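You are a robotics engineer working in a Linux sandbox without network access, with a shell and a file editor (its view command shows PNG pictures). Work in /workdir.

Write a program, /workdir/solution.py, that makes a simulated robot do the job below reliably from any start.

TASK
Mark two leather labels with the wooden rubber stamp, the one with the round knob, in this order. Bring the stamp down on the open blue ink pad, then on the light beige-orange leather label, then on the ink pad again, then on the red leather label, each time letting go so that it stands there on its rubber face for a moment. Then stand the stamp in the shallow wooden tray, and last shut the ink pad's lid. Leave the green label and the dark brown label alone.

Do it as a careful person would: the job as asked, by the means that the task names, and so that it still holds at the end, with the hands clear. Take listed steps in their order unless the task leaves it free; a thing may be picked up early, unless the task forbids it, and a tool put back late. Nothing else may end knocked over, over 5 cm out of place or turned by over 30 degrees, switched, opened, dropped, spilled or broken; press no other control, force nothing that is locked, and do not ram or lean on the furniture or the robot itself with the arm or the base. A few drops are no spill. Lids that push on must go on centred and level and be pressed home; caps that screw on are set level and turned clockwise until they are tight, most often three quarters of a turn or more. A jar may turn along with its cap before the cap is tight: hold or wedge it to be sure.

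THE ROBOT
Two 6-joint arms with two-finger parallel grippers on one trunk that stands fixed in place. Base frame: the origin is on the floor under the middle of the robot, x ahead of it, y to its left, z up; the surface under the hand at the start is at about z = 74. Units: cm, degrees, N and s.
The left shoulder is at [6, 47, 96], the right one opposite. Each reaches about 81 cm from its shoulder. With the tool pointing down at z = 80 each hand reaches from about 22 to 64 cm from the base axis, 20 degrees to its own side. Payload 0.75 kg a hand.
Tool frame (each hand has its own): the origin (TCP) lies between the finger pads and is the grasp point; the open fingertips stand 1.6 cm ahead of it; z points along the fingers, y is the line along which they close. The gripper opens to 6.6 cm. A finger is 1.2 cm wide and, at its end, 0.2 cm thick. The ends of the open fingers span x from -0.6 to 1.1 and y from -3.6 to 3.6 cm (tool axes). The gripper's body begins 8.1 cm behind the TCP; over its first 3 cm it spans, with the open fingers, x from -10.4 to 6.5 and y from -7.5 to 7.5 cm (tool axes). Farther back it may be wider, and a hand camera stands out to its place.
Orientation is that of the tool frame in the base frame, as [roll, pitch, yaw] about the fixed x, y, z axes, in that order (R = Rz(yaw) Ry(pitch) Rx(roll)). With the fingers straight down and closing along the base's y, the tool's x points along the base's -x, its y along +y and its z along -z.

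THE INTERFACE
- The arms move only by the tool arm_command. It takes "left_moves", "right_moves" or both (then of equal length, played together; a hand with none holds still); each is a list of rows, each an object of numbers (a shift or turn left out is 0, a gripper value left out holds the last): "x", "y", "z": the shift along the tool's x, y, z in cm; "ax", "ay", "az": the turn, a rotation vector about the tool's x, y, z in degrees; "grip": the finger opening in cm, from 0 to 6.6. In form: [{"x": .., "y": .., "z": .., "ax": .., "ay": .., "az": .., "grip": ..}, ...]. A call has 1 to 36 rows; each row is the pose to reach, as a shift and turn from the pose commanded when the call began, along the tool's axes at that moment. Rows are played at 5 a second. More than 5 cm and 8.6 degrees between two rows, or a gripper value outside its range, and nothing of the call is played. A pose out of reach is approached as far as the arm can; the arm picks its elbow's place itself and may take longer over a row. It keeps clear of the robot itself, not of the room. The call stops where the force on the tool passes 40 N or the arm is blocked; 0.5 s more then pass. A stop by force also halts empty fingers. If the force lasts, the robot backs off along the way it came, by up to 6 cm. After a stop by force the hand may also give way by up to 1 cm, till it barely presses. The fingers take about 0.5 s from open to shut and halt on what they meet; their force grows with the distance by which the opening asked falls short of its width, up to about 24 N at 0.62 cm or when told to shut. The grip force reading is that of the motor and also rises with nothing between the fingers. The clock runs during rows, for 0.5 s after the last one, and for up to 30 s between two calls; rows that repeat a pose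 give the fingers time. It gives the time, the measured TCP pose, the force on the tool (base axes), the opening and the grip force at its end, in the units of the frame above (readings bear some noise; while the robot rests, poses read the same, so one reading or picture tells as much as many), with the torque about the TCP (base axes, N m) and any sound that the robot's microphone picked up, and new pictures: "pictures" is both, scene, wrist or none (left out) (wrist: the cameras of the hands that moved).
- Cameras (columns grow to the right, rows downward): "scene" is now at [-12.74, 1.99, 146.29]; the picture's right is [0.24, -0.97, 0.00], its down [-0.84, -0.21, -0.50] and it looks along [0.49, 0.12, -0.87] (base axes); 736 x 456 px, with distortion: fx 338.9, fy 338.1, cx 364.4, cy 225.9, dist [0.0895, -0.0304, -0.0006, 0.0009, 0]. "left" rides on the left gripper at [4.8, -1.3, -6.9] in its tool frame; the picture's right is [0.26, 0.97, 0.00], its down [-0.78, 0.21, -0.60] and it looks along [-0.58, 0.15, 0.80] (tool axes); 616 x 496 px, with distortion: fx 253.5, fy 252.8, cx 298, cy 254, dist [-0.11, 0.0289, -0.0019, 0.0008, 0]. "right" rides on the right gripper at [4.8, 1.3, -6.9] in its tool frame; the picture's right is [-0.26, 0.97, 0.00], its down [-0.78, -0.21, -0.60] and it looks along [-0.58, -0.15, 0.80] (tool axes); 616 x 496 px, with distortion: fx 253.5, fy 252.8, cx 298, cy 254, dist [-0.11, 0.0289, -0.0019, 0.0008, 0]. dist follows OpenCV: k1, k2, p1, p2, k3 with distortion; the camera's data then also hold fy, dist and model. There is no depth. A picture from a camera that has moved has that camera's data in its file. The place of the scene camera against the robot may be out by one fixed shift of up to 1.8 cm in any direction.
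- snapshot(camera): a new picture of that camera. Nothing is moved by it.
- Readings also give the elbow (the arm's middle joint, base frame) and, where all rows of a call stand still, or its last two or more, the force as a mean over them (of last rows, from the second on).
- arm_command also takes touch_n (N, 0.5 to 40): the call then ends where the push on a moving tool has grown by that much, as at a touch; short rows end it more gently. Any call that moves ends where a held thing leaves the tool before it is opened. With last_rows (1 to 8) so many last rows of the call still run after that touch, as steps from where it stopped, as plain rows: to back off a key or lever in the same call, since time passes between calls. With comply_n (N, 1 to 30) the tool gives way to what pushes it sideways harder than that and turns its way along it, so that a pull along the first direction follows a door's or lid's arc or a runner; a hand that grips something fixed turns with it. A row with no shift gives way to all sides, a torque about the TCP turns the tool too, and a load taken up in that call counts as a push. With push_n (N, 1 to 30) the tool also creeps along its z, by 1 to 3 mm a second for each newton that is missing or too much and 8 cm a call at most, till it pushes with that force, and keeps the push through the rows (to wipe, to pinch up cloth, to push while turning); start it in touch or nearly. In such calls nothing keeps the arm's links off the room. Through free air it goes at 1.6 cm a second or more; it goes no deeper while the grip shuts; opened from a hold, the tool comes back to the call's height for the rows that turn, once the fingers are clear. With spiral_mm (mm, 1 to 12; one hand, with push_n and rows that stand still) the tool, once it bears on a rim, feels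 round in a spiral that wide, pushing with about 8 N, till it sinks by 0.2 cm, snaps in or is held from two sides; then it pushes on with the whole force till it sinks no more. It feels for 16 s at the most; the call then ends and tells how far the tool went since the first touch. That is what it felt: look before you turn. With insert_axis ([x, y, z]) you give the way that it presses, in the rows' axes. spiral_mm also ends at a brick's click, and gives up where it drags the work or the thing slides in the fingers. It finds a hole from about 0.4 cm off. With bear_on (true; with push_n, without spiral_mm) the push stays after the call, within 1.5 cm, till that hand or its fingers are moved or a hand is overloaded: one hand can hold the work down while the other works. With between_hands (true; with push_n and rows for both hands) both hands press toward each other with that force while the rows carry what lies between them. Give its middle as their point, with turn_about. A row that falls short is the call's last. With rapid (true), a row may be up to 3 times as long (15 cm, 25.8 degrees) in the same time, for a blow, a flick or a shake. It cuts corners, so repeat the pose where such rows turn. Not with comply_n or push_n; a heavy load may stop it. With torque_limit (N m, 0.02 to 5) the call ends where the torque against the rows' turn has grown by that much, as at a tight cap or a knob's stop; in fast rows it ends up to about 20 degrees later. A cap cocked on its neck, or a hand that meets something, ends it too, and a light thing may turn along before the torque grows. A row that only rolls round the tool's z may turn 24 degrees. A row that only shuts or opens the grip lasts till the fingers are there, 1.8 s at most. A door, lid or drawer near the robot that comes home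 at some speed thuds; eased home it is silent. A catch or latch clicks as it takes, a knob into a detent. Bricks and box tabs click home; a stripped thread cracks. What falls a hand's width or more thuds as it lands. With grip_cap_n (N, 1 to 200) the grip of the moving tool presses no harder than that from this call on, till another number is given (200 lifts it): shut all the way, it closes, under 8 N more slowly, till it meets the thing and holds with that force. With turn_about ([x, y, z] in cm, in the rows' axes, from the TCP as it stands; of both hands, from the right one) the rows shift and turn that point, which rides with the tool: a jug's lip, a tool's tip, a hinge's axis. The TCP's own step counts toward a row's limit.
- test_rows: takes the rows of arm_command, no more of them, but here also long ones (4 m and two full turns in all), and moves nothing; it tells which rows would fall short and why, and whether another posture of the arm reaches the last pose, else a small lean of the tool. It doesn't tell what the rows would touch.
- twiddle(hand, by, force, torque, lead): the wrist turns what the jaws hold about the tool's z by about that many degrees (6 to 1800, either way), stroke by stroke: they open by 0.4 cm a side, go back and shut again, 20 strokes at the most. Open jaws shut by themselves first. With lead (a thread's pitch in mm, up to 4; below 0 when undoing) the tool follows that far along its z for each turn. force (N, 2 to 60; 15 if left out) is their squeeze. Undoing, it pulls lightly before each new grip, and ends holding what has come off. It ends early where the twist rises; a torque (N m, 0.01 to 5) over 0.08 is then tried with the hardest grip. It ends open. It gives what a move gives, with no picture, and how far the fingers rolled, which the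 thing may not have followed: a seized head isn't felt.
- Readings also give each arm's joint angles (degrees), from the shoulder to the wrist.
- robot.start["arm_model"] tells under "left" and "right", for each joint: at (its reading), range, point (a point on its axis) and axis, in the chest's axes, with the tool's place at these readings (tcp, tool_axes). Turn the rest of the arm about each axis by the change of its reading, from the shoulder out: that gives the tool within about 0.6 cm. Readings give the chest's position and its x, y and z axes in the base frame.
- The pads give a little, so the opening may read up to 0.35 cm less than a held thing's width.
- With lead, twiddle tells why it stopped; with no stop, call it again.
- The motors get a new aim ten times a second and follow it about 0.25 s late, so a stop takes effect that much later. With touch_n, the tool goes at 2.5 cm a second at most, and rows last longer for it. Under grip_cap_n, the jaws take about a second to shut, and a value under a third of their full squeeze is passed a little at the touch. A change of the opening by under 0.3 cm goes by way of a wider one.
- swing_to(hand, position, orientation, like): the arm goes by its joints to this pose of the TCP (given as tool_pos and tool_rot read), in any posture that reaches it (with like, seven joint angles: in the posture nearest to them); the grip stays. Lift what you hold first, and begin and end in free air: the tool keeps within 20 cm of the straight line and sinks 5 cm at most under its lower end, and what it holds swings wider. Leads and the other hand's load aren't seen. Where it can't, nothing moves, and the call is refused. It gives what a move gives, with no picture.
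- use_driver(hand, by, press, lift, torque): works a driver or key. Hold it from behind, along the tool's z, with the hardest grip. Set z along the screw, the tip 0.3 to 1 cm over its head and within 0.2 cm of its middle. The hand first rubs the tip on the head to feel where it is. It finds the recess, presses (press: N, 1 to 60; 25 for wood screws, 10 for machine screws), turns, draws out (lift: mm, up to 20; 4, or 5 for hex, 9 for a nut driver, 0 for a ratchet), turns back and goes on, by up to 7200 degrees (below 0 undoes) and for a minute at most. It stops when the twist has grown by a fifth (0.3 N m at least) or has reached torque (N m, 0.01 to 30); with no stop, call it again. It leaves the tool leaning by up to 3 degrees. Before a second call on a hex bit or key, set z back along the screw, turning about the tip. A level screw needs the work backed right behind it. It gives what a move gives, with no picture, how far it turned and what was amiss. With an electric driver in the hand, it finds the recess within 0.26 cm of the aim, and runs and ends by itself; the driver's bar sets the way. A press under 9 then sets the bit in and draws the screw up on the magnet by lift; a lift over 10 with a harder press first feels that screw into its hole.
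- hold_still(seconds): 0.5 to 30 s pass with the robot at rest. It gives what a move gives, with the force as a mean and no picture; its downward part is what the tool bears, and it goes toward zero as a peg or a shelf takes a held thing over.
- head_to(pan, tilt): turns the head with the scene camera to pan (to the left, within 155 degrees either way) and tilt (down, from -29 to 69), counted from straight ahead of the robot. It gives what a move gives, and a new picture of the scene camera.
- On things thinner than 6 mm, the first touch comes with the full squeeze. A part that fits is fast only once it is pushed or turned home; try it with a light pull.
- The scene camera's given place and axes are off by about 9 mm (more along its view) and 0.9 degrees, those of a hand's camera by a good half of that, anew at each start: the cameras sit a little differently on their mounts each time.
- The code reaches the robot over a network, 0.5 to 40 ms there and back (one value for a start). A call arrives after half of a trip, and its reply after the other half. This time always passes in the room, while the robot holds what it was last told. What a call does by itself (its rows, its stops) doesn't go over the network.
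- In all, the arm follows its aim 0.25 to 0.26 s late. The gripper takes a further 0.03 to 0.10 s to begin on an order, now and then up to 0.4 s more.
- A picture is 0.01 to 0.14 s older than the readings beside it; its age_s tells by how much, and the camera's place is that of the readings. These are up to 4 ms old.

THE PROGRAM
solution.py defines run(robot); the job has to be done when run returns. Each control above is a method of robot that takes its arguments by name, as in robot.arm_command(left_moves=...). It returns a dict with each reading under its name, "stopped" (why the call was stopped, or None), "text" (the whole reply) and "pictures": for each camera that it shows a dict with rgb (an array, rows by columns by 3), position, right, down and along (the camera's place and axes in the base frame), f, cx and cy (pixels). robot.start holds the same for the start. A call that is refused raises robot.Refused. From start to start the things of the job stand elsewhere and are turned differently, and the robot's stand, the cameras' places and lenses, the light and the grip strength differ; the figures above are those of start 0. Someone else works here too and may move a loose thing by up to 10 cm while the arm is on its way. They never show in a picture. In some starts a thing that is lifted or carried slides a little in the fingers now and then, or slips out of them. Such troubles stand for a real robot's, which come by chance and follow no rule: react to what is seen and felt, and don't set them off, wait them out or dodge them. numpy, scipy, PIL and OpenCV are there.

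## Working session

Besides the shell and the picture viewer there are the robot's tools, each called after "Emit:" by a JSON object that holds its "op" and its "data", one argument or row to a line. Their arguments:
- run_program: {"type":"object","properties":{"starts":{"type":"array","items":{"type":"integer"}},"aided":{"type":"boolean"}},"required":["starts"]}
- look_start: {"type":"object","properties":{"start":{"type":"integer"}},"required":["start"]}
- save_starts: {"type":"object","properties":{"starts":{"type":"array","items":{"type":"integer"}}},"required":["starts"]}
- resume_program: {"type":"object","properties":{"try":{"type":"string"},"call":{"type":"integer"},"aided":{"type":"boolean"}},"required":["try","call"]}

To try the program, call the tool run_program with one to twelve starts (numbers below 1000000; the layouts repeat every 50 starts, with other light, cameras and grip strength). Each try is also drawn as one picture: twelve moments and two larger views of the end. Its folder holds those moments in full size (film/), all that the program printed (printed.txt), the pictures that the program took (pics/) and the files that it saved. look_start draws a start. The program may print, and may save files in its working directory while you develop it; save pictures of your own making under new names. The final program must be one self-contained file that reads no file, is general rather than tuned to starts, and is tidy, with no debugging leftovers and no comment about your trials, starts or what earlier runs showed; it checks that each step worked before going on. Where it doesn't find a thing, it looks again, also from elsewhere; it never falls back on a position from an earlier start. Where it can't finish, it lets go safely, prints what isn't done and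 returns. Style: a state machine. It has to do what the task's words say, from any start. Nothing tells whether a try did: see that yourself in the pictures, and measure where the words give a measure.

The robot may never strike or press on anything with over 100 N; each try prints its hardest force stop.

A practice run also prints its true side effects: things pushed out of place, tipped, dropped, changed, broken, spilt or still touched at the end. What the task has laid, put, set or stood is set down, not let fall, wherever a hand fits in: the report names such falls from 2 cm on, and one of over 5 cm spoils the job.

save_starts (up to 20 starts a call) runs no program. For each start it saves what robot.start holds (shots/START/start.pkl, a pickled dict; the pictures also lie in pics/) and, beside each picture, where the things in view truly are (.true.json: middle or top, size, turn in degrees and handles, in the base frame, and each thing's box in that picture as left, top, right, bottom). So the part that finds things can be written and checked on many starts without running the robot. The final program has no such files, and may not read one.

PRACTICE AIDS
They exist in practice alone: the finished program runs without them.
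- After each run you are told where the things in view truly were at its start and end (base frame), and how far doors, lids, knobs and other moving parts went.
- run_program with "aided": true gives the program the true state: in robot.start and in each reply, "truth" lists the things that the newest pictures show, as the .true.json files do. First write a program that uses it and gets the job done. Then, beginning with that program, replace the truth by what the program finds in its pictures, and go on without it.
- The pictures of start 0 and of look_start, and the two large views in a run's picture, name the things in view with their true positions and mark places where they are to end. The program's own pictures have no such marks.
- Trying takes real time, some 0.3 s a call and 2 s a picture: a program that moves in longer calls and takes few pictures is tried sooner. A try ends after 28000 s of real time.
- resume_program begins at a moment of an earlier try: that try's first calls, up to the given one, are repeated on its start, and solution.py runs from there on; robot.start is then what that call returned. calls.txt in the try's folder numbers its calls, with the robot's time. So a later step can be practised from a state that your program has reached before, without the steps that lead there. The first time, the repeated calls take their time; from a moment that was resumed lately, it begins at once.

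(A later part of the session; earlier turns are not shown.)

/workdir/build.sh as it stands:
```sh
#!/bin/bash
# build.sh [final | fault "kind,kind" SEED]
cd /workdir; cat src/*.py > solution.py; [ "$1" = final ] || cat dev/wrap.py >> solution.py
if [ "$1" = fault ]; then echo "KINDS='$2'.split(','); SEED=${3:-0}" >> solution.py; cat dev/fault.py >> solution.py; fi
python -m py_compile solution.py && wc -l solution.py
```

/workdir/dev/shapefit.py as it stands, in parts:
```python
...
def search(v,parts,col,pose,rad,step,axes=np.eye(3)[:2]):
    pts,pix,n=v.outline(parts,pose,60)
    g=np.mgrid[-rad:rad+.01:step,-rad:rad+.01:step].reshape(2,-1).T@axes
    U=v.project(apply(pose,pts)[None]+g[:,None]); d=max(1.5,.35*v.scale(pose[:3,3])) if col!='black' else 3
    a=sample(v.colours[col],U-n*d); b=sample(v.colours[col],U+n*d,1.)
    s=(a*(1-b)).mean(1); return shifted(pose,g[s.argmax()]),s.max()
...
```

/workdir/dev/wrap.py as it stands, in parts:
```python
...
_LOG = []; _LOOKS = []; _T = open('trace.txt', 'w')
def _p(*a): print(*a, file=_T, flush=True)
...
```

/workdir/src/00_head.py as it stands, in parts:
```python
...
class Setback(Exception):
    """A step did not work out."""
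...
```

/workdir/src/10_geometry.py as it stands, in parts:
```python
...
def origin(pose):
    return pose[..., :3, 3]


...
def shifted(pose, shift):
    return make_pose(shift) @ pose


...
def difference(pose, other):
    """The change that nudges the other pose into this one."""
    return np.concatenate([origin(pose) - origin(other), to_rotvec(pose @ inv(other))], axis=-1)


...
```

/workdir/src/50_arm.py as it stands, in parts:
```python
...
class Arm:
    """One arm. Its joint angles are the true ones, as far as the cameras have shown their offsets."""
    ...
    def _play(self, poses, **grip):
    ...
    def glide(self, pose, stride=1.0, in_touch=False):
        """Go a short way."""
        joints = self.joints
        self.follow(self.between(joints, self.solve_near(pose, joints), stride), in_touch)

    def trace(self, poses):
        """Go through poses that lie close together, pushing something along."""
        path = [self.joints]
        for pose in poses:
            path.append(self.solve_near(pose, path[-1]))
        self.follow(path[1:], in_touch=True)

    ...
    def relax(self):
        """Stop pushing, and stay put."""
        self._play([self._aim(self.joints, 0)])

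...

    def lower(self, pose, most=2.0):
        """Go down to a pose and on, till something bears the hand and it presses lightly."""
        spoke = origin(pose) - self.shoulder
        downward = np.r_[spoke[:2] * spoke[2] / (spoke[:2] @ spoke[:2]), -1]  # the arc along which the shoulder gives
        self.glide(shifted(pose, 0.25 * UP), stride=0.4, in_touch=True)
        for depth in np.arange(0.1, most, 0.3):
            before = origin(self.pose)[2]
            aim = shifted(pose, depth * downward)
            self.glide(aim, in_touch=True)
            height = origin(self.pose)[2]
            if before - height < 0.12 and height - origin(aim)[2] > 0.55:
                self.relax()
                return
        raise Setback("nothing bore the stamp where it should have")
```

```bash
cd /workdir && cat > dev/t_release.py <<'E'
# height of the stamp just before letting go, minus its height once it stands
import sys,glob,re,numpy as np
out=[]
for d in sorted(glob.glob('/workdir/runs/'+sys.argv[1])):
    try: T=open(d+'/trace.txt').read().split('\n')
    except Exception: continue
    for i,x in enumerate(T):
        if x.startswith('LET_STAND'):
            a=np.array(re.search(r'\[(.*?)\]',T[i-1])[1].split(),float)
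            n=next(y for y in T[i:] if y.startswith('  on ')); b=np.array(re.search(r'\[(.*?)\]',n)[1].split(),float)
            j=i-3; zs=[]
            while T[j].startswith('    move'): zs.insert(0,float(re.search(r'to \[(.*?)\]',T[j])[1].split()[2])); j-=1
            out.append((a[2]-b[2],np.hypot(*(a-b)[:2]),d.split('/')[-1],n.split()[1],zs,np.hypot(*b[:2])))
h=np.array([o[0] for o in out]); print(len(h),'fall pct',np.percentile(h,[5,50,75,90,95,100]).round(2),'shift',np.percentile([o[1] for o in out],[50,90,100]).round(2), 'red off',np.percentile([o[5] for o in out if o[3]=='red'],[50,90,100]).round(2))
for o in sorted(out,reverse=True)[:10]: print(round(o[0],2),*o[2:5])
E
python dev/t_release.py '02[245]*'; python dev/t_release.py '01[368]*'
```

```text
180 fall pct [-0.02  0.06  0.11  0.17  0.22  0.47] shift [0.07 0.17 0.53] red off [0.17 0.32 0.37]
0.47 024_start5257 pad [81.7, 81.8, 82.0, 81.7, 81.8]
0.4 022_start202 pad [81.3, 81.6, 82.2, 81.9, 81.5, 81.2, 81.1]
0.33 025_start71027 pad [82.2, 81.6, 81.3, 81.3, 81.2]
0.31 022_start236 tray [81.4, 80.9, 80.5, 80.5, 80.4]
0.3 024_start5264 tray [81.2, 80.7, 80.3, 80.2, 80.2, 80.1]
0.26 024_start5261 pad [81.8, 81.8, 81.8, 81.5, 81.3, 81.1, 81.1]
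0.26 024_start5264 pad [81.6, 81.2, 81.2, 81.2]
0.23 025_start71027 tray [77.3, 77.8, 77.4, 76.9, 76.8, 76.8, 76.8]
0.23 022_start209 pad [81.9, 81.3, 81.3, 81.3, 81.3]
0.22 022_start202 red [81.2, 80.5, 80.5, 80.5, 80.4]
104 fall pct [-0.01  0.06  0.12  0.19  0.25  0.59] shift [0.05 0.19 0.5 ] red off [0.28 0.51 0.97]
0.59 018_start160 tray [81.6, 81.1, 80.8, 80.6, 80.4, 80.3, 80.3]
0.53 013_start131 pad [82.3, 81.7, 81.7]
0.48 016_start118 pad [82.0, 81.5, 81.4, 81.4, 81.3]
0.42 018_start160 beige [81.5, 80.9, 80.5, 80.5, 80.5, 80.5]
0.28 013_start129 pad [82.3, 81.6, 81.3, 81.2]
0.26 013_start123 tray [81.4, 80.9, 80.5, 80.5]
0.22 018_start166 red [77.4, 76.9, 76.7, 76.7]
0.2 018_start175 beige [81.1, 80.4, 80.1, 80.1, 80.1]
0.2 013_start131 red [81.2, 80.6, 80.2, 80.2]
0.19 018_start183 red [81.1, 80.6, 80.3, 80.3, 80.3]
```

```bash
cd /workdir && cat src/10_geometry.py | sed -n 1,120p; grep -ln swing_to runs/*/solution.py | head; ls dev
```

```text
# ---------------------------------------------------------------------------
# Geometry
# ---------------------------------------------------------------------------

AHEAD, LEFTWARD, UP = np.eye(3)


def from_rotvec(vector):
    vector = np.array(vector, float)
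    rotation = Rotation.from_rotvec(vector.reshape(-1, 3), degrees=True)
    return rotation.as_matrix().reshape(*vector.shape, 3)


def to_rotvec(matrix):
    return Rotation.from_matrix(matrix[..., :3, :3]).as_rotvec(degrees=True)


def rot_x(angle):
    return from_rotvec(np.multiply.outer(angle, AHEAD))


def rot_y(angle):
    return from_rotvec(np.multiply.outer(angle, LEFTWARD))


def rot_z(angle):
    return from_rotvec(np.multiply.outer(angle, UP))


def make_pose(position=(0, 0, 0), rotation=np.eye(3)):
    pose = np.zeros(np.broadcast_shapes(np.shape(position)[:-1], rotation.shape[:-2]) + (4, 4))
    pose[..., :3, :3], pose[..., :3, 3], pose[..., 3, 3] = rotation, position, 1
    return pose


def origin(pose):
    return pose[..., :3, 3]


def apply(pose, points):
    return np.asarray(points) @ pose[:3, :3].T + origin(pose)


def shifted(pose, shift):
    return make_pose(shift) @ pose


def nudged(pose, change):
    """The pose after a shift and a turn about its origin: six numbers, in base axes."""
    return make_pose(origin(pose) + change[..., :3], from_rotvec(change[..., 3:]) @ pose[..., :3, :3])


def difference(pose, other):
    """The change that nudges the other pose into this one."""
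    return np.concatenate([origin(pose) - origin(other), to_rotvec(pose @ inv(other))], axis=-1)


def distance(pose, other):
    return norm(origin(pose) - origin(other), axis=-1)


def angle_between(pose, other):
    return norm(difference(pose, other)[..., 3:], axis=-1)


def wrap(angle, period=360.0):
    return (angle + period / 2) % period - period / 2


def bearing(vector):
    return np.degrees(np.arctan2(vector[..., 1], vector[..., 0]))


def lean(vector):
    """The angle between a vector and the vertical."""
    return np.degrees(np.arctan2(np.hypot(vector[..., 0], vector[..., 1]), vector[..., 2]))


def ramp(value, low, high):
    return np.clip((value - low) / (high - low), 0, 1)


def grid(*axes):
    """Every combination of the values given for each axis, one to a row."""
    return np.stack(np.meshgrid(*axes, indexing="ij"), axis=-1).reshape(-1, len(axes)).astype(float)


def around(reach, step):
    """Evenly spaced values from -reach to reach, zero among them."""
    return np.linspace(-reach, reach, 2 * int(np.ceil(reach / step)) + 1)


def tool_rotation(heading, tilt):
    """Fingers down, tipped by tilt toward heading, with the camera behind them."""
    return rot_z(heading) @ rot_y(180 - tilt)


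arm1.py
base0.py
c_seek.py
ed.py
errmodel.py
fault.py
jointba.py
kin0.py
load.py
mkplaces.py
par.json
places.pkl
replay.py
rerun.py
sg_10_0.pkl
sg_10_27.pkl
sg_10_33.pkl
sg_8_13.pkl
sg_9_1.pkl
sg_9_3.pkl
sg_9_4.pkl
shapeba.py
shapefit.py
shapes_par.py
sightings.py
stampba.py
stampviews.py
t_blk.py
t_counter.py
t_crop.py
t_dev.py
t_drift.py
t_edge.py
t_false.py
t_feas.py
t_gap.py
t_heldlean.py
t_lidmap.py
t_lidpush.py
t_lying.py
t_mark.py
t_moved.py
t_near.py
t_path.py
t_plan.py
t_regrasp.py
t_relax.py
t_release.py
t_seek.py
t_sing.py
t_tray.py
t_true.py
t_world.py
wrap.py
```

```bash
cd /workdir && cat > dev/t_first.py <<'E'
import sys,glob,re,numpy as np
np.set_printoptions(precision=2,suppress=True)
F=[];L=[];D=[]
for d in sorted(glob.glob('/workdir/runs/'+sys.argv[1])):
    try: T=open(d+'/trace.txt').read().split('\n')
    except Exception: continue
    for i,x in enumerate(T):
        if x.startswith('LET_STAND'):
            j=i-3; M=[]
            while T[j].startswith('    move'):
                M.insert(0,(int(re.search(r' n(\d+)',T[j])[1]),np.array(re.search(r'miss \[(.*?)\]',T[j])[1].split(),float),np.array(re.search(r'to \[(.*?)\]',T[j])[1].split(),float))); j-=1
            k=[n for n,m in enumerate(M) if (m[2]-m[1])[2]<(M[0][2]-M[0][1])[2]-.3][0]
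            F.append(M[k][1]); L.append(M[-1][2]-(M[k][2]-M[k][1])); D.append(len(M)-k-1)
F=np.array(F);L=np.array(L)
print('first glide lateral',np.percentile(np.hypot(*F[:,:2].T),[50,90,100]),'z',np.percentile(F[:,2],[0,10,50,90,100]))
print('final lateral',np.percentile(np.hypot(*L[:,:2].T),[50,90,100]),'steps',np.bincount(D))
E
python dev/t_first.py '02[245]*'
```

```text
first glide lateral [0.09 0.17 0.44] z [-0.28 -0.14 -0.01  0.16  0.55]
final lateral [0.15 0.26 0.42] steps [  0   1   2 143  33   1]
```

```bash
cd /workdir && cat > e.py <<'E'
from dev.ed import *
sub('50','''        for depth in np.arange(0.1, most, 0.3):
            before = origin(self.pose)[2]
            aim = shifted(pose, depth * downward)
            self.glide(aim, in_touch=True)
            height = origin(self.pose)[2]
            if before - height < 0.12 and height - origin(aim)[2] > 0.55:
                self.relax()
                return
        raise Setback("nothing bore the stamp where it should have")
''','''        heights = [origin(self.pose)[2]]
        while len(heights) < 4 or heights[-3] - heights[-1] > 0.2:
            if heights[-1] < origin(pose)[2] - most:
                raise Setback("nothing bore the stamp where it should have")
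            self._play([shifted(self.commanded, 0.3 * downward)])
            heights.append(origin(self.pose)[2])
        self.relax()
''')
sub('50','def lower(self, pose, most=2.0):','def lower(self, pose, most=1.5):')
E
python e.py && cat >> dev/wrap.py <<'E'
_lower = Arm.lower
def _lower2(self, pose, **k):
    n = len(_LOG); _lower(self, pose, **k); P = np.array([r[self.side + '_tool_pos'] for _, _, r in _LOG[n:]])
    _p(f"    lower dz {(P[:,2]-P[0,2]).round(2)} Fz {[r[self.side + '_force'][2] for _, _, r in _LOG[n:]]} end {difference(self.pose, pose)[:3]}")
Arm.lower = _lower2
E
./build.sh
```

```text
1693 solution.py
```

Emit:
{"op": "run_program", "data": {
  "starts": [71023,71027,5267,5257,300035,300037,300002,300010]
}}

```text
start 71023: the program ran to its end; ended at 196 s after 166 calls; force stops 0; side effects: none; picture: runs/026_start71023/film.png
truly, at the start (base frame, cm): rubber stamp middle [33.1, -17.0, 77.9], turned -143.0 degrees; ink pad middle [37.3, 0.4, 74.6], turned -10.0 degrees; leather label middle [43.8, 15.1, 74.2], turned -176.0 degrees; leather label middle [44.9, -26.8, 74.2], turned -75.0 degrees; label tray top [30.6, 13.0, 74.5], turned -13.0 degrees; ink pad lid middle [38.3, 6.0, 78.7], turned to 115.0 degrees (shut 0.0, open 115.0); label tray middle [30.6, 13.0, 74.7], turned -13.0 degrees; row counter clear key middle [51.5, 15.3, 76.0], slid to -0.0 (shut 0.0, open 0.2); leather label middle [26.9, -2.0, 74.2], turned -90.0 degrees; row counter plus key middle [51.5, 18.3, 76.0], slid to -0.0 (shut 0.0, open 0.2); leather label middle [42.9, 28.0, 74.2], turned -90.0 degrees; row counter middle [53.4, 17.0, 74.9], turned -90.0 degrees; care card middle [52.4, -10.0, 74.0], turned -103.0 degrees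; mobile phone middle [55.4, 4.5, 74.4], turned -73.0 degrees; granny square middle [60.0, -28.0, 74.3], its own corners [[52.1, -25.0, 74.3], [57.0, -35.9, 74.3], [67.9, -31.1, 74.3], [63.0, -20.1, 74.3]], 100% lying open; bead bowl middle [58.0, -44.0, 76.6], turned -90.0 degrees
truly, at the end (base frame, cm): rubber stamp middle [30.7, 13.0, 78.4], turned 162.0 degrees; ink pad middle [37.3, 0.4, 74.6], turned -10.0 degrees; leather label middle [43.8, 15.1, 74.2], turned -176.0 degrees; leather label middle [44.9, -26.8, 74.2], turned -75.0 degrees; label tray top [30.6, 13.0, 74.5], turned -13.0 degrees; ink pad lid middle [37.3, 0.2, 75.5], turned to -0.0 degrees (shut 0.0, open 115.0); stitch chart middle [38.5, 58.2, 74.0], its own corners [[30.5, 65.5, 74.0], [30.6, 50.9, 74.0], [46.4, 51.0, 74.0], [46.3, 65.6, 74.0]], 100% lying open; leather label middle [42.9, 28.0, 74.2], turned -90.0 degrees; crochet hook middle [39.5, 67.7, 75.4], turned -8.0 degrees; yarn ball middle [39.5, 72.0, 78.8], turned -90.0 degrees; bead bowl middle [58.0, -44.0, 76.6], turned -90.0 degrees; pale yarn ball middle [59.0, 37.8, 78.0], turned -90.0 degrees; mottled yarn ball middle [61.4, 46.6, 78.3], turned -90.0 degrees; stoneware plate middle [39.7, 72.1, 75.3], turned -90.0 degrees; yarn scale tare button middle [53.8, -66.4, 75.9], slid to -0.0 (shut 0.0, open 0.2); row counter plus key middle [51.5, 18.3, 76.0], slid to -0.0 (shut 0.0, open 0.2)
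truly, parts that move: ink pad lid turns from 0 (shut) to 115 (open) degrees: 115 at the start, -0 to 115 on the way, -0 at the end; row counter clear key slides from 0 (shut) to 2 (open) mm: -0 at the start, -0 to -0 on the way, -0 at the end; row counter plus key slides from 0 (shut) to 2 (open) mm: -0 at the start, -0 to -0 on the way, -0 at the end; yarn scale tare button slides from 0 (shut) to 2 (open) mm: -0 at the start, -0 to -0 on the way, -0 at the end
The stamp stood on the pad.
The stamp stood on the beige label.
The stamp stood on the pad.
The stamp stood on the red label.
The stamp stood in the tray.
The ink pad's lid is shut.
The job is done.
looks 45 calls 166 real 222

start 71027: the program ran to its end; ended at 244 s after 203 calls; force stops 0; side effects: none; picture: runs/026_start71027/film.png
truly, at the start (base frame, cm): rubber stamp middle [31.6, -18.9, 77.9], turned 164.0 degrees; ink pad middle [45.7, 2.2, 74.6], turned 84.0 degrees; leather label middle [48.7, 22.5, 74.2], turned 137.0 degrees; leather label middle [62.1, -13.7, 74.2], turned 175.0 degrees; label tray top [35.0, 24.4, 74.5], turned -55.0 degrees; ink pad lid middle [40.0, 2.8, 78.7], turned to 115.0 degrees (shut 0.0, open 115.0); leather label middle [31.0, 3.1, 74.2], turned -90.0 degrees; label tray middle [35.0, 24.4, 74.7], turned -55.0 degrees; care card middle [56.5, -4.9, 74.0], turned -103.0 degrees; row counter clear key middle [55.6, 20.4, 76.0], slid to -0.0 (shut 0.0, open 0.2); row counter plus key middle [55.6, 23.4, 76.0], slid to -0.0 (shut 0.0, open 0.2); leather label middle [47.0, 33.1, 74.2], turned -90.0 degrees; granny square middle [60.0, -28.0, 74.3], its own corners [[52.1, -25.0, 74.3], [57.0, -35.9, 74.3], [67.9, -31.0, 74.3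], [63.0, -20.1, 74.3]], 100% lying open; row counter middle [57.5, 22.1, 74.9], turned -90.0 degrees; mobile phone middle [59.5, 9.6, 74.4], turned -73.0 degrees
truly, at the end (base frame, cm): rubber stamp middle [35.1, 24.2, 78.4], turned 125.0 degrees; ink pad middle [45.7, 2.2, 74.6], turned 84.0 degrees; leather label middle [48.7, 22.5, 74.2], turned 137.0 degrees; leather label middle [62.2, -13.7, 74.2], turned 175.0 degrees; label tray top [35.1, 24.3, 74.5], turned -55.0 degrees; ink pad lid middle [45.9, 2.2, 75.5], turned to -0.0 degrees (shut 0.0, open 115.0); stitch chart middle [38.4, 58.2, 74.0], its own corners [[30.5, 65.5, 74.0], [30.6, 50.9, 74.0], [46.4, 51.0, 74.0], [46.3, 65.6, 74.0]], 100% lying open; leather label middle [47.0, 33.1, 74.2], turned -90.0 degrees; crochet hook middle [39.5, 67.7, 75.4], turned -8.0 degrees; label tray middle [35.1, 24.3, 74.7], turned -55.0 degrees; yarn ball middle [39.5, 72.0, 78.8], turned -90.0 degrees; bead bowl middle [58.0, -44.0, 76.6], turned -90.0 degrees; pale yarn ball middle [59.0, 37.8, 78.0], turned -90.0 degrees; mottled yarn ball middle [61.3, 46.6, 78.3], turned -90.0 degrees; stoneware plate middle [39.7, 72.1, 75.3], turned -90.0 degrees; yarn scale tare button middle [53.8, -66.4, 75.9], slid to -0.0 (shut 0.0, open 0.2)
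truly, parts that move: ink pad lid turns from 0 (shut) to 115 (open) degrees: 115 at the start, -0 to 115 on the way, -0 at the end; row counter clear key slides from 0 (shut) to 2 (open) mm: -0 at the start, -0 to -0 on the way, -0 at the end; row counter plus key slides from 0 (shut) to 2 (open) mm: -0 at the start, -0 to -0 on the way, -0 at the end; yarn scale tare button slides from 0 (shut) to 2 (open) mm: -0 at the start, -0 to -0 on the way, -0 at the end; winder zero key slides from 0 (shut) to 2 (open) mm: -0 at the start, -0 to -0 on the way, -0 at the end; press ram slides from 0 (shut) to 50 (open) mm: -0 at the start, -0 to -0 on the way, -0 at the end; winder crank turns from 0 (shut) to 360 (open) degrees: -0 at the start, -0 to -0 on the way, -0 at the end
The stamp stood on the pad.
The stamp stood on the beige label.
The stamp stood on the pad.
The stamp stood on the red label.
The stamp stood in the tray.
The ink pad's lid is shut.
The job is done.
looks 51 calls 203 real 280

start 5267: the program ran to its end; ended at 200 s after 168 calls; force stops 0; side effects: none; picture: runs/026_start5267/film.png
truly, at the start (base frame, cm): rubber stamp middle [32.7, -22.9, 77.9], turned 107.0 degrees; ink pad middle [37.9, 1.3, 74.6], turned 94.0 degrees; leather label middle [55.5, 29.2, 74.2], turned 140.0 degrees; leather label middle [48.2, -14.1, 74.2], turned 175.0 degrees; label tray top [37.7, 19.0, 74.5], turned -98.0 degrees; ink pad lid middle [32.2, 0.9, 78.7], turned to 115.0 degrees (shut 0.0, open 115.0); label tray middle [37.7, 19.0, 74.7], turned -98.0 degrees; row counter clear key middle [54.9, 20.3, 76.0], slid to -0.0 (shut 0.0, open 0.2); row counter plus key middle [54.9, 23.3, 76.0], slid to -0.0 (shut 0.0, open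 0.2); leather label middle [30.3, 3.0, 74.2], turned -90.0 degrees; leather label middle [46.3, 33.0, 74.2], turned -90.0 degrees; care card middle [55.8, -5.0, 74.0], turned -103.0 degrees; granny square middle [65.0, -23.0, 74.3], its own corners [[57.1, -20.0, 74.3], [62.0, -30.9, 74.3], [72.9, -26.1, 74.3], [68.0, -15.1, 74.3]], 100% lying open; row counter middle [56.8, 22.0, 74.9], turned -90.0 degrees; bead bowl middle [63.0, -39.0, 76.6], turned -90.0 degrees; mobile phone middle [58.8, 9.5, 74.4], turned -73.0 degrees
truly, at the end (base frame, cm): rubber stamp middle [37.7, 17.8, 78.4], turned 23.0 degrees; ink pad middle [37.9, 1.3, 74.6], turned 94.0 degrees; leather label middle [55.5, 29.2, 74.2], turned 140.0 degrees; leather label middle [48.2, -14.1, 74.2], turned 175.0 degrees; label tray top [37.7, 19.0, 74.5], turned -98.0 degrees; ink pad lid middle [38.2, 1.3, 75.5], turned to -0.0 degrees (shut 0.0, open 115.0); leather label middle [46.3, 33.0, 74.2], turned -90.0 degrees; stitch chart middle [43.5, 63.2, 74.0], its own corners [[35.5, 70.5, 74.0], [35.6, 55.9, 74.0], [51.4, 56.0, 74.0], [51.3, 70.6, 74.0]], 100% lying open; label tray middle [37.7, 19.0, 74.7], turned -98.0 degrees; crochet hook middle [44.5, 72.7, 75.4], turned -8.0 degrees; pale yarn ball middle [64.0, 42.8, 78.0], turned -90.0 degrees; bead bowl middle [63.0, -39.0, 76.6], turned -90.0 degrees; yarn scale tare button middle [58.8, -61.4, 75.9], slid to -0.0 (shut 0.0, open 0.2); yarn ball middle [44.5, 76.9, 78.8], turned -90.0 degrees; row counter plus key middle [54.9, 23.3, 76.0], slid to -0.0 (shut 0.0, open 0.2); mottled yarn ball middle [66.4, 51.6, 78.3], turned -90.0 degrees
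truly, parts that move: ink pad lid turns from 0 (shut) to 115 (open) degrees: 115 at the start, -0 to 115 on the way, -0 at the end; row counter clear key slides from 0 (shut) to 2 (open) mm: -0 at the start, -0 to -0 on the way, -0 at the end; row counter plus key slides from 0 (shut) to 2 (open) mm: -0 at the start, -0 to -0 on the way, -0 at the end; yarn scale tare button slides from 0 (shut) to 2 (open) mm: -0 at the start, -0 to -0 on the way, -0 at the end
The stamp stood on the pad.
The stamp stood on the beige label.
The stamp stood on the pad.
The stamp stood on the red label.
The stamp stood in the tray.
The ink pad's lid is shut.
The job is done.
looks 48 calls 168 real 231

start 5257: the program ran to its end; ended at 182 s after 164 calls; force stops 0; side effects: none; picture: runs/026_start5257/film.png
truly, at the start (base frame, cm): rubber stamp middle [44.8, -9.8, 77.9], turned 170.0 degrees; ink pad middle [38.2, 14.9, 74.6], turned -99.0 degrees; leather label middle [43.0, 25.9, 74.2], turned -90.0 degrees; leather label middle [33.9, -5.8, 74.2], turned -157.0 degrees; label tray top [32.9, 28.6, 74.5], turned 8.0 degrees; ink pad lid middle [43.8, 14.0, 78.7], turned to 115.0 degrees (shut 0.0, open 115.0); label tray middle [32.9, 28.6, 74.7], turned 8.0 degrees; row counter plus key middle [50.6, 30.2, 76.0], slid to -0.0 (shut 0.0, open 0.2); row counter clear key middle [50.6, 27.2, 76.0], slid to -0.0 (shut 0.0, open 0.2); leather label middle [42.0, 39.9, 74.2], turned -90.0 degrees; row counter middle [52.5, 28.9, 74.9], turned -90.0 degrees; pale yarn ball middle [54.0, 42.8, 78.0], turned -90.0 degrees; mobile phone middle [54.5, 16.4, 74.4], turned -73.0 degrees; pale yarn ball middle [63.4, 40.0, 78.0], turned -90.0 degrees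; leather label middle [26.0, 9.9, 74.2], turned -90.0 degrees; mottled yarn ball middle [56.4, 51.6, 78.3], turned -90.0 degrees
truly, at the end (base frame, cm): rubber stamp middle [32.9, 28.8, 78.4], turned -155.0 degrees; ink pad middle [38.2, 14.9, 74.6], turned -99.0 degrees; leather label middle [43.3, 26.3, 74.2], turned -90.0 degrees; leather label middle [33.8, -5.7, 74.2], turned -157.0 degrees; label tray top [32.9, 28.6, 74.5], turned 8.0 degrees; ink pad lid middle [38.0, 14.9, 75.5], turned to -0.0 degrees (shut 0.0, open 115.0); leather label middle [42.0, 39.9, 74.2], turned -90.0 degrees; pale yarn ball middle [54.0, 42.8, 78.0], turned -90.0 degrees; label tray middle [32.9, 28.6, 74.7], turned 8.0 degrees; stitch chart middle [33.5, 63.2, 74.0], its own corners [[25.5, 70.5, 74.0], [25.6, 55.9, 74.0], [41.4, 56.0, 74.0], [41.3, 70.6, 74.0]], 100% lying open; mottled yarn ball middle [56.4, 51.6, 78.3], turned -90.0 degrees; bead bowl middle [53.0, -39.0, 76.6], turned -90.0 degrees; yarn scale tare button middle [48.8, -61.4, 75.9], slid to -0.0 (shut 0.0, open 0.2); row counter plus key middle [50.6, 30.2, 76.0], slid to -0.0 (shut 0.0, open 0.2); row counter clear key middle [50.6, 27.2, 76.0], slid to -0.0 (shut 0.0, open 0.2); row counter middle [52.5, 28.9, 74.9], turned -90.0 degrees
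truly, parts that move: ink pad lid turns from 0 (shut) to 115 (open) degrees: 115 at the start, -0 to 115 on the way, -0 at the end; row counter plus key slides from 0 (shut) to 2 (open) mm: -0 at the start, -0 to -0 on the way, -0 at the end; row counter clear key slides from 0 (shut) to 2 (open) mm: -0 at the start, -0 to -0 on the way, -0 at the end; yarn scale tare button slides from 0 (shut) to 2 (open) mm: -0 at the start, -0 to -0 on the way, -0 at the end
The stamp stood on the pad.
The stamp stood on the beige label.
The stamp stood on the pad.
The stamp stood on the red label.
The stamp stood in the tray.
The ink pad's lid is shut.
The job is done.
looks 44 calls 164 real 214

start 300035: the program ran to its end; ended at 208 s after 179 calls; force stops 0; side effects: none; picture: runs/026_start300035/film.png
truly, at the start (base frame, cm): rubber stamp middle [41.6, 0.1, 77.9], turned 90.0 degrees; ink pad middle [39.0, 10.9, 74.6], turned 111.0 degrees; leather label middle [49.7, 25.8, 74.2], turned -72.0 degrees; leather label middle [40.3, -16.8, 74.2], turned 49.0 degrees; label tray top [32.2, 27.0, 74.5], turned 88.0 degrees; ink pad lid middle [33.7, 8.9, 78.7], turned to 115.0 degrees (shut 0.0, open 115.0); label tray middle [32.2, 27.0, 74.7], turned 88.0 degrees; row counter plus key middle [55.6, 29.8, 76.0], slid to -0.0 (shut 0.0, open 0.2); row counter clear key middle [55.6, 26.8, 76.0], slid to -0.0 (shut 0.0, open 0.2); leather label middle [47.0, 39.5, 74.2], turned -90.0 degrees; row counter middle [57.5, 28.5, 74.9], turned -90.0 degrees; leather label middle [31.0, 9.5, 74.2], turned -90.0 degrees; pale yarn ball middle [59.0, 42.8, 78.0], turned -90.0 degrees; mobile phone middle [59.5, 16.0, 74.4], turned -73.0 degrees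; pale yarn ball middle [68.4, 40.0, 78.0], turned -90.0 degrees; mottled yarn ball middle [61.3, 51.6, 78.3], turned -90.0 degrees
truly, at the end (base frame, cm): rubber stamp middle [33.3, 26.9, 78.4], turned 108.0 degrees; ink pad middle [39.0, 10.9, 74.6], turned 111.0 degrees; leather label middle [49.9, 25.7, 74.2], turned -72.0 degrees; leather label middle [40.3, -16.8, 74.2], turned 49.0 degrees; label tray top [32.2, 27.0, 74.5], turned 88.0 degrees; ink pad lid middle [39.3, 10.9, 75.5], turned to -0.0 degrees (shut 0.0, open 115.0); leather label middle [47.0, 39.5, 74.2], turned -90.0 degrees; label tray middle [32.2, 27.0, 74.7], turned 88.0 degrees; stitch chart middle [38.4, 63.2, 74.0], its own corners [[30.5, 70.5, 74.0], [30.6, 55.9, 74.0], [46.4, 56.0, 74.0], [46.3, 70.6, 74.0]], 100% lying open; pale yarn ball middle [59.0, 42.8, 78.0], turned -90.0 degrees; bead bowl middle [58.0, -39.0, 76.6], turned -90.0 degrees; yarn scale tare button middle [53.8, -61.4, 75.9], slid to -0.0 (shut 0.0, open 0.2); mottled yarn ball middle [61.3, 51.6, 78.3], turned -90.0 degrees; row counter plus key middle [55.6, 29.8, 76.0], slid to -0.0 (shut 0.0, open 0.2); crochet hook middle [39.5, 72.7, 75.4], turned -8.0 degrees; row counter clear key middle [55.6, 26.8, 76.0], slid to -0.0 (shut 0.0, open 0.2)
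truly, parts that move: ink pad lid turns from 0 (shut) to 115 (open) degrees: 115 at the start, -0 to 115 on the way, -0 at the end; row counter plus key slides from 0 (shut) to 2 (open) mm: -0 at the start, -0 to -0 on the way, -0 at the end; row counter clear key slides from 0 (shut) to 2 (open) mm: -0 at the start, -0 to -0 on the way, -0 at the end; yarn scale tare button slides from 0 (shut) to 2 (open) mm: -0 at the start, -0 to -0 on the way, -0 at the end
The stamp stood on the pad.
The stamp stood on the beige label.
The stamp stood on the pad.
The stamp stood on the red label.
The stamp stood in the tray.
The ink pad's lid is shut.
The job is done.
looks 48 calls 179 real 240

start 300037: the program ran to its end; ended at 216 s after 175 calls; force stops 0; side effects: none; picture: runs/026_start300037/film.png
truly, at the start (base frame, cm): rubber stamp middle [29.3, -12.7, 77.9], turned -112.0 degrees; ink pad middle [31.0, -1.3, 74.6], turned -54.0 degrees; leather label middle [31.6, 15.2, 74.2], turned 168.0 degrees; leather label middle [38.9, -14.9, 74.2], turned -164.0 degrees; label tray top [27.0, 27.5, 74.5], turned -117.0 degrees; ink pad lid middle [35.6, 2.0, 78.7], turned to 115.0 degrees (shut 0.0, open 115.0); care card middle [45.9, -5.0, 74.0], turned -103.0 degrees; granny square middle [55.0, -23.0, 74.3], its own corners [[47.1, -20.0, 74.3], [52.0, -30.9, 74.3], [62.9, -26.1, 74.3], [58.0, -15.1, 74.3]], 100% lying open; row counter clear key middle [45.0, 20.3, 76.0], slid to -0.0 (shut 0.0, open 0.2); row counter plus key middle [45.0, 23.3, 76.0], slid to -0.0 (shut 0.0, open 0.2); label tray middle [27.0, 27.5, 74.7], turned -117.0 degrees; bead bowl middle [53.0, -39.0, 76.6], turned -90.0 degrees; row counter middle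 [46.9, 22.0, 74.9], turned -90.0 degrees; leather label middle [20.4, 3.0, 74.2], turned -90.0 degrees; mobile phone middle [48.9, 9.5, 74.4], turned -73.0 degrees; leather label middle [36.4, 33.0, 74.2], turned -90.0 degrees
truly, at the end (base frame, cm): rubber stamp middle [27.0, 27.3, 78.4], turned 12.0 degrees; ink pad middle [31.0, -1.3, 74.6], turned -54.0 degrees; leather label middle [31.6, 15.2, 74.2], turned 168.0 degrees; leather label middle [38.9, -14.9, 74.2], turned -164.0 degrees; label tray top [27.0, 27.5, 74.5], turned -117.0 degrees; ink pad lid middle [30.8, -1.4, 75.5], turned to -0.0 degrees (shut 0.0, open 115.0); leather label middle [36.4, 33.0, 74.2], turned -90.0 degrees; stitch chart middle [33.5, 63.2, 74.0], its own corners [[25.5, 70.5, 74.0], [25.6, 55.9, 74.0], [41.4, 56.0, 74.0], [41.3, 70.6, 74.0]], 100% lying open; pale yarn ball middle [54.0, 42.8, 78.0], turned -90.0 degrees; bead bowl middle [53.0, -39.0, 76.6], turned -90.0 degrees; label tray middle [27.0, 27.5, 74.7], turned -117.0 degrees; mottled yarn ball middle [56.4, 51.6, 78.3], turned -90.0 degrees; yarn scale tare button middle [48.8, -61.4, 75.9], slid to -0.0 (shut 0.0, open 0.2); row counter plus key middle [45.0, 23.3, 76.0], slid to -0.0 (shut 0.0, open 0.2); crochet hook middle [34.5, 72.7, 75.4], turned -8.0 degrees; yarn scale middle [58.0, -57.0, 74.9], turned -97.0 degrees
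truly, parts that move: ink pad lid turns from 0 (shut) to 115 (open) degrees: 115 at the start, -0 to 115 on the way, -0 at the end; row counter clear key slides from 0 (shut) to 2 (open) mm: -0 at the start, -0 to -0 on the way, -0 at the end; row counter plus key slides from 0 (shut) to 2 (open) mm: -0 at the start, -0 to -0 on the way, -0 at the end; yarn scale tare button slides from 0 (shut) to 2 (open) mm: -0 at the start, -0 to -0 on the way, -0 at the end
The stamp stood on the pad.
The stamp stood on the beige label.
The stamp stood on the pad.
The stamp stood on the red label.
The stamp stood in the tray.
The ink pad's lid is shut.
The job is done.
looks 48 calls 175 real 248

start 300002: the program ran to its end; ended at 239 s after 183 calls; force stops 0; side effects: none; picture: runs/026_start300002/film.png
truly, at the start (base frame, cm): rubber stamp middle [23.9, -19.7, 77.9], turned -91.0 degrees; ink pad middle [30.7, 3.0, 74.6], turned -86.0 degrees; leather label middle [35.1, 12.8, 74.2], turned 5.0 degrees; leather label middle [41.2, -16.9, 74.2], turned 17.0 degrees; label tray top [27.4, 30.0, 74.5], turned 89.0 degrees; ink pad lid middle [36.4, 3.4, 78.7], turned to 115.0 degrees (shut 0.0, open 115.0); row counter clear key middle [47.1, 20.3, 76.0], slid to -0.0 (shut 0.0, open 0.2); row counter plus key middle [47.1, 23.3, 76.0], slid to -0.0 (shut 0.0, open 0.2); leather label middle [22.5, 3.0, 74.2], turned -90.0 degrees; label tray middle [27.4, 30.0, 74.7], turned 89.0 degrees; row counter middle [49.0, 22.0, 74.9], turned -90.0 degrees; mobile phone middle [51.0, 9.5, 74.4], turned -73.0 degrees; leather label middle [38.5, 33.0, 74.2], turned -90.0 degrees; care card middle [48.0, -5.0, 74.0], turned -103.0 degrees;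 granny square middle [55.0, -23.0, 74.3], its own corners [[47.1, -20.0, 74.3], [52.0, -30.9, 74.3], [62.9, -26.1, 74.3], [58.0, -15.1, 74.3]], 100% lying open; crochet hook middle [66.0, 22.0, 82.4], turned 136.0 degrees
truly, at the end (base frame, cm): rubber stamp middle [28.5, 30.0, 78.4], turned -76.0 degrees; ink pad middle [30.7, 3.0, 74.6], turned -86.0 degrees; leather label middle [35.1, 12.8, 74.2], turned 5.0 degrees; leather label middle [41.2, -16.9, 74.2], turned 17.0 degrees; label tray top [27.4, 30.0, 74.5], turned 89.0 degrees; ink pad lid middle [30.5, 3.0, 75.5], turned to -0.0 degrees (shut 0.0, open 115.0); leather label middle [38.5, 33.0, 74.2], turned -90.0 degrees; label tray middle [27.4, 30.0, 74.7], turned 89.0 degrees; pale yarn ball middle [54.0, 42.8, 78.0], turned -90.0 degrees; stitch chart middle [33.5, 63.2, 74.0], its own corners [[25.5, 70.5, 74.0], [25.6, 55.9, 74.0], [41.4, 56.0, 74.0], [41.3, 70.6, 74.0]], 100% lying open; bead bowl middle [53.0, -39.0, 76.6], turned -90.0 degrees; mottled yarn ball middle [56.4, 51.6, 78.3], turned -90.0 degrees; yarn scale tare button middle [48.8, -61.4, 75.9], slid to -0.0 (shut 0.0, open 0.2); row counter plus key middle [47.1, 23.3, 76.0], slid to -0.0 (shut 0.0, open 0.2); crochet hook middle [34.5, 72.7, 75.4], turned -8.0 degrees; yarn scale middle [58.0, -57.0, 74.9], turned -97.0 degrees
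truly, parts that move: ink pad lid turns from 0 (shut) to 115 (open) degrees: 115 at the start, -0 to 115 on the way, -0 at the end; row counter clear key slides from 0 (shut) to 2 (open) mm: -0 at the start, -0 to -0 on the way, -0 at the end; row counter plus key slides from 0 (shut) to 2 (open) mm: -0 at the start, -0 to -0 on the way, -0 at the end; yarn scale tare button slides from 0 (shut) to 2 (open) mm: -0 at the start, -0 to -0 on the way, -0 at the end
The stamp stood on the pad.
The stamp stood on the beige label.
The stamp stood on the pad.
The stamp stood on the red label.
The stamp stood in the tray.
The ink pad's lid is shut.
The job is done.
looks 50 calls 183 real 274

start 300010: the program ran to its end; ended at 324 s after 250 calls; force stops 2, the hardest at 50 N; side effects: hook stand was pushed out of place; picture: runs/026_start300010/film.png
truly, at the start (base frame, cm): rubber stamp middle [30.6, -10.5, 77.9], turned 154.0 degrees; ink pad middle [31.8, 9.3, 74.6], turned 118.0 degrees; leather label middle [35.8, 26.6, 74.2], turned 14.0 degrees; leather label middle [25.0, -1.3, 74.2], turned 32.0 degrees; label tray top [27.1, 34.4, 74.5], turned -88.0 degrees; ink pad lid middle [26.8, 6.6, 78.7], turned to 115.0 degrees (shut 0.0, open 115.0); care card middle [44.3, 0.0, 74.0], turned -103.0 degrees; row counter plus key middle [43.4, 28.3, 76.0], slid to -0.0 (shut 0.0, open 0.2); crochet hook middle [62.8, 30.5, 82.5], turned 9.0 degrees; crochet hook middle [62.3, 27.0, 82.4], turned 136.0 degrees; row counter clear key middle [43.4, 25.3, 76.0], slid to -0.0 (shut 0.0, open 0.2); row counter middle [45.3, 27.0, 74.9], turned -90.0 degrees; pale yarn ball middle [54.0, 47.8, 78.0], turned -90.0 degrees; leather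 label middle [34.8, 38.0, 74.2], turned -90.0 degrees; mobile phone middle [47.3, 14.5, 74.4], turned -73.0 degrees; pale yarn ball middle [63.4, 45.0, 78.0], turned -90.0 degrees
truly, at the end (base frame, cm): rubber stamp middle [26.5, 34.0, 78.4], turned -107.0 degrees; ink pad middle [31.8, 9.3, 74.6], turned 118.0 degrees; leather label middle [35.8, 26.6, 74.2], turned 14.0 degrees; leather label middle [25.0, -1.3, 74.2], turned 32.0 degrees; label tray top [27.1, 34.4, 74.5], turned -88.0 degrees; ink pad lid middle [32.0, 9.4, 75.5], turned to -0.0 degrees (shut 0.0, open 115.0); leather label middle [34.8, 38.0, 74.2], turned -90.0 degrees; label tray middle [27.1, 34.4, 74.7], turned -88.0 degrees; pale yarn ball middle [54.0, 47.8, 78.0], turned -90.0 degrees; yarn scale tare button middle [48.8, -56.4, 75.9], slid to -0.0 (shut 0.0, open 0.2); row counter plus key middle [43.4, 28.3, 76.0], slid to -0.0 (shut 0.0, open 0.2); row counter clear key middle [43.4, 25.3, 76.0], slid to -0.0 (shut 0.0, open 0.2); mottled yarn ball middle [56.3, 56.6, 78.3], turned -90.0 degrees; row counter middle [45.3, 27.0, 74.9], turned -90.0 degrees; bead bowl middle [53.0, -34.0, 76.6], turned -90.0 degrees; stitch chart middle [33.4, 68.2, 74.0], its own corners [[25.5, 75.5, 74.0], [25.6, 60.9, 74.0], [41.4, 61.0, 74.0], [41.3, 75.6, 74.0]], 100% lying open
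truly, parts that move: ink pad lid turns from 0 (shut) to 115 (open) degrees: 115 at the start, -0 to 115 on the way, -0 at the end; row counter plus key slides from 0 (shut) to 2 (open) mm: -0 at the start, -0 to -0 on the way, -0 at the end; row counter clear key slides from 0 (shut) to 2 (open) mm: -0 at the start, -0 to -0 on the way, -0 at the end; yarn scale tare button slides from 0 (shut) to 2 (open) mm: -0 at the start, -0 to -0 on the way, -0 at the end
The stamp stood on the pad.
The stamp stood on the beige label.
The stamp stood on the pad.
The stamp stood on the red label.
The tray was not found.
SET_DOWN: the left arm was stopped: stopped in row 1 (left hand): the force on the tool passed its limit at 50 N (the readings are from after the stop); the commanded pose is now the measured one
SET_DOWN: the left arm was stopped: stopped in row 1 (left hand): the force on the tool passed its limit at 49 N (the readings are from after the stop); the commanded pose is now the measured one
The stamp stood in the tray.
The ink pad's lid is shut.
The job is done.
looks 73 calls 250 real 407
```

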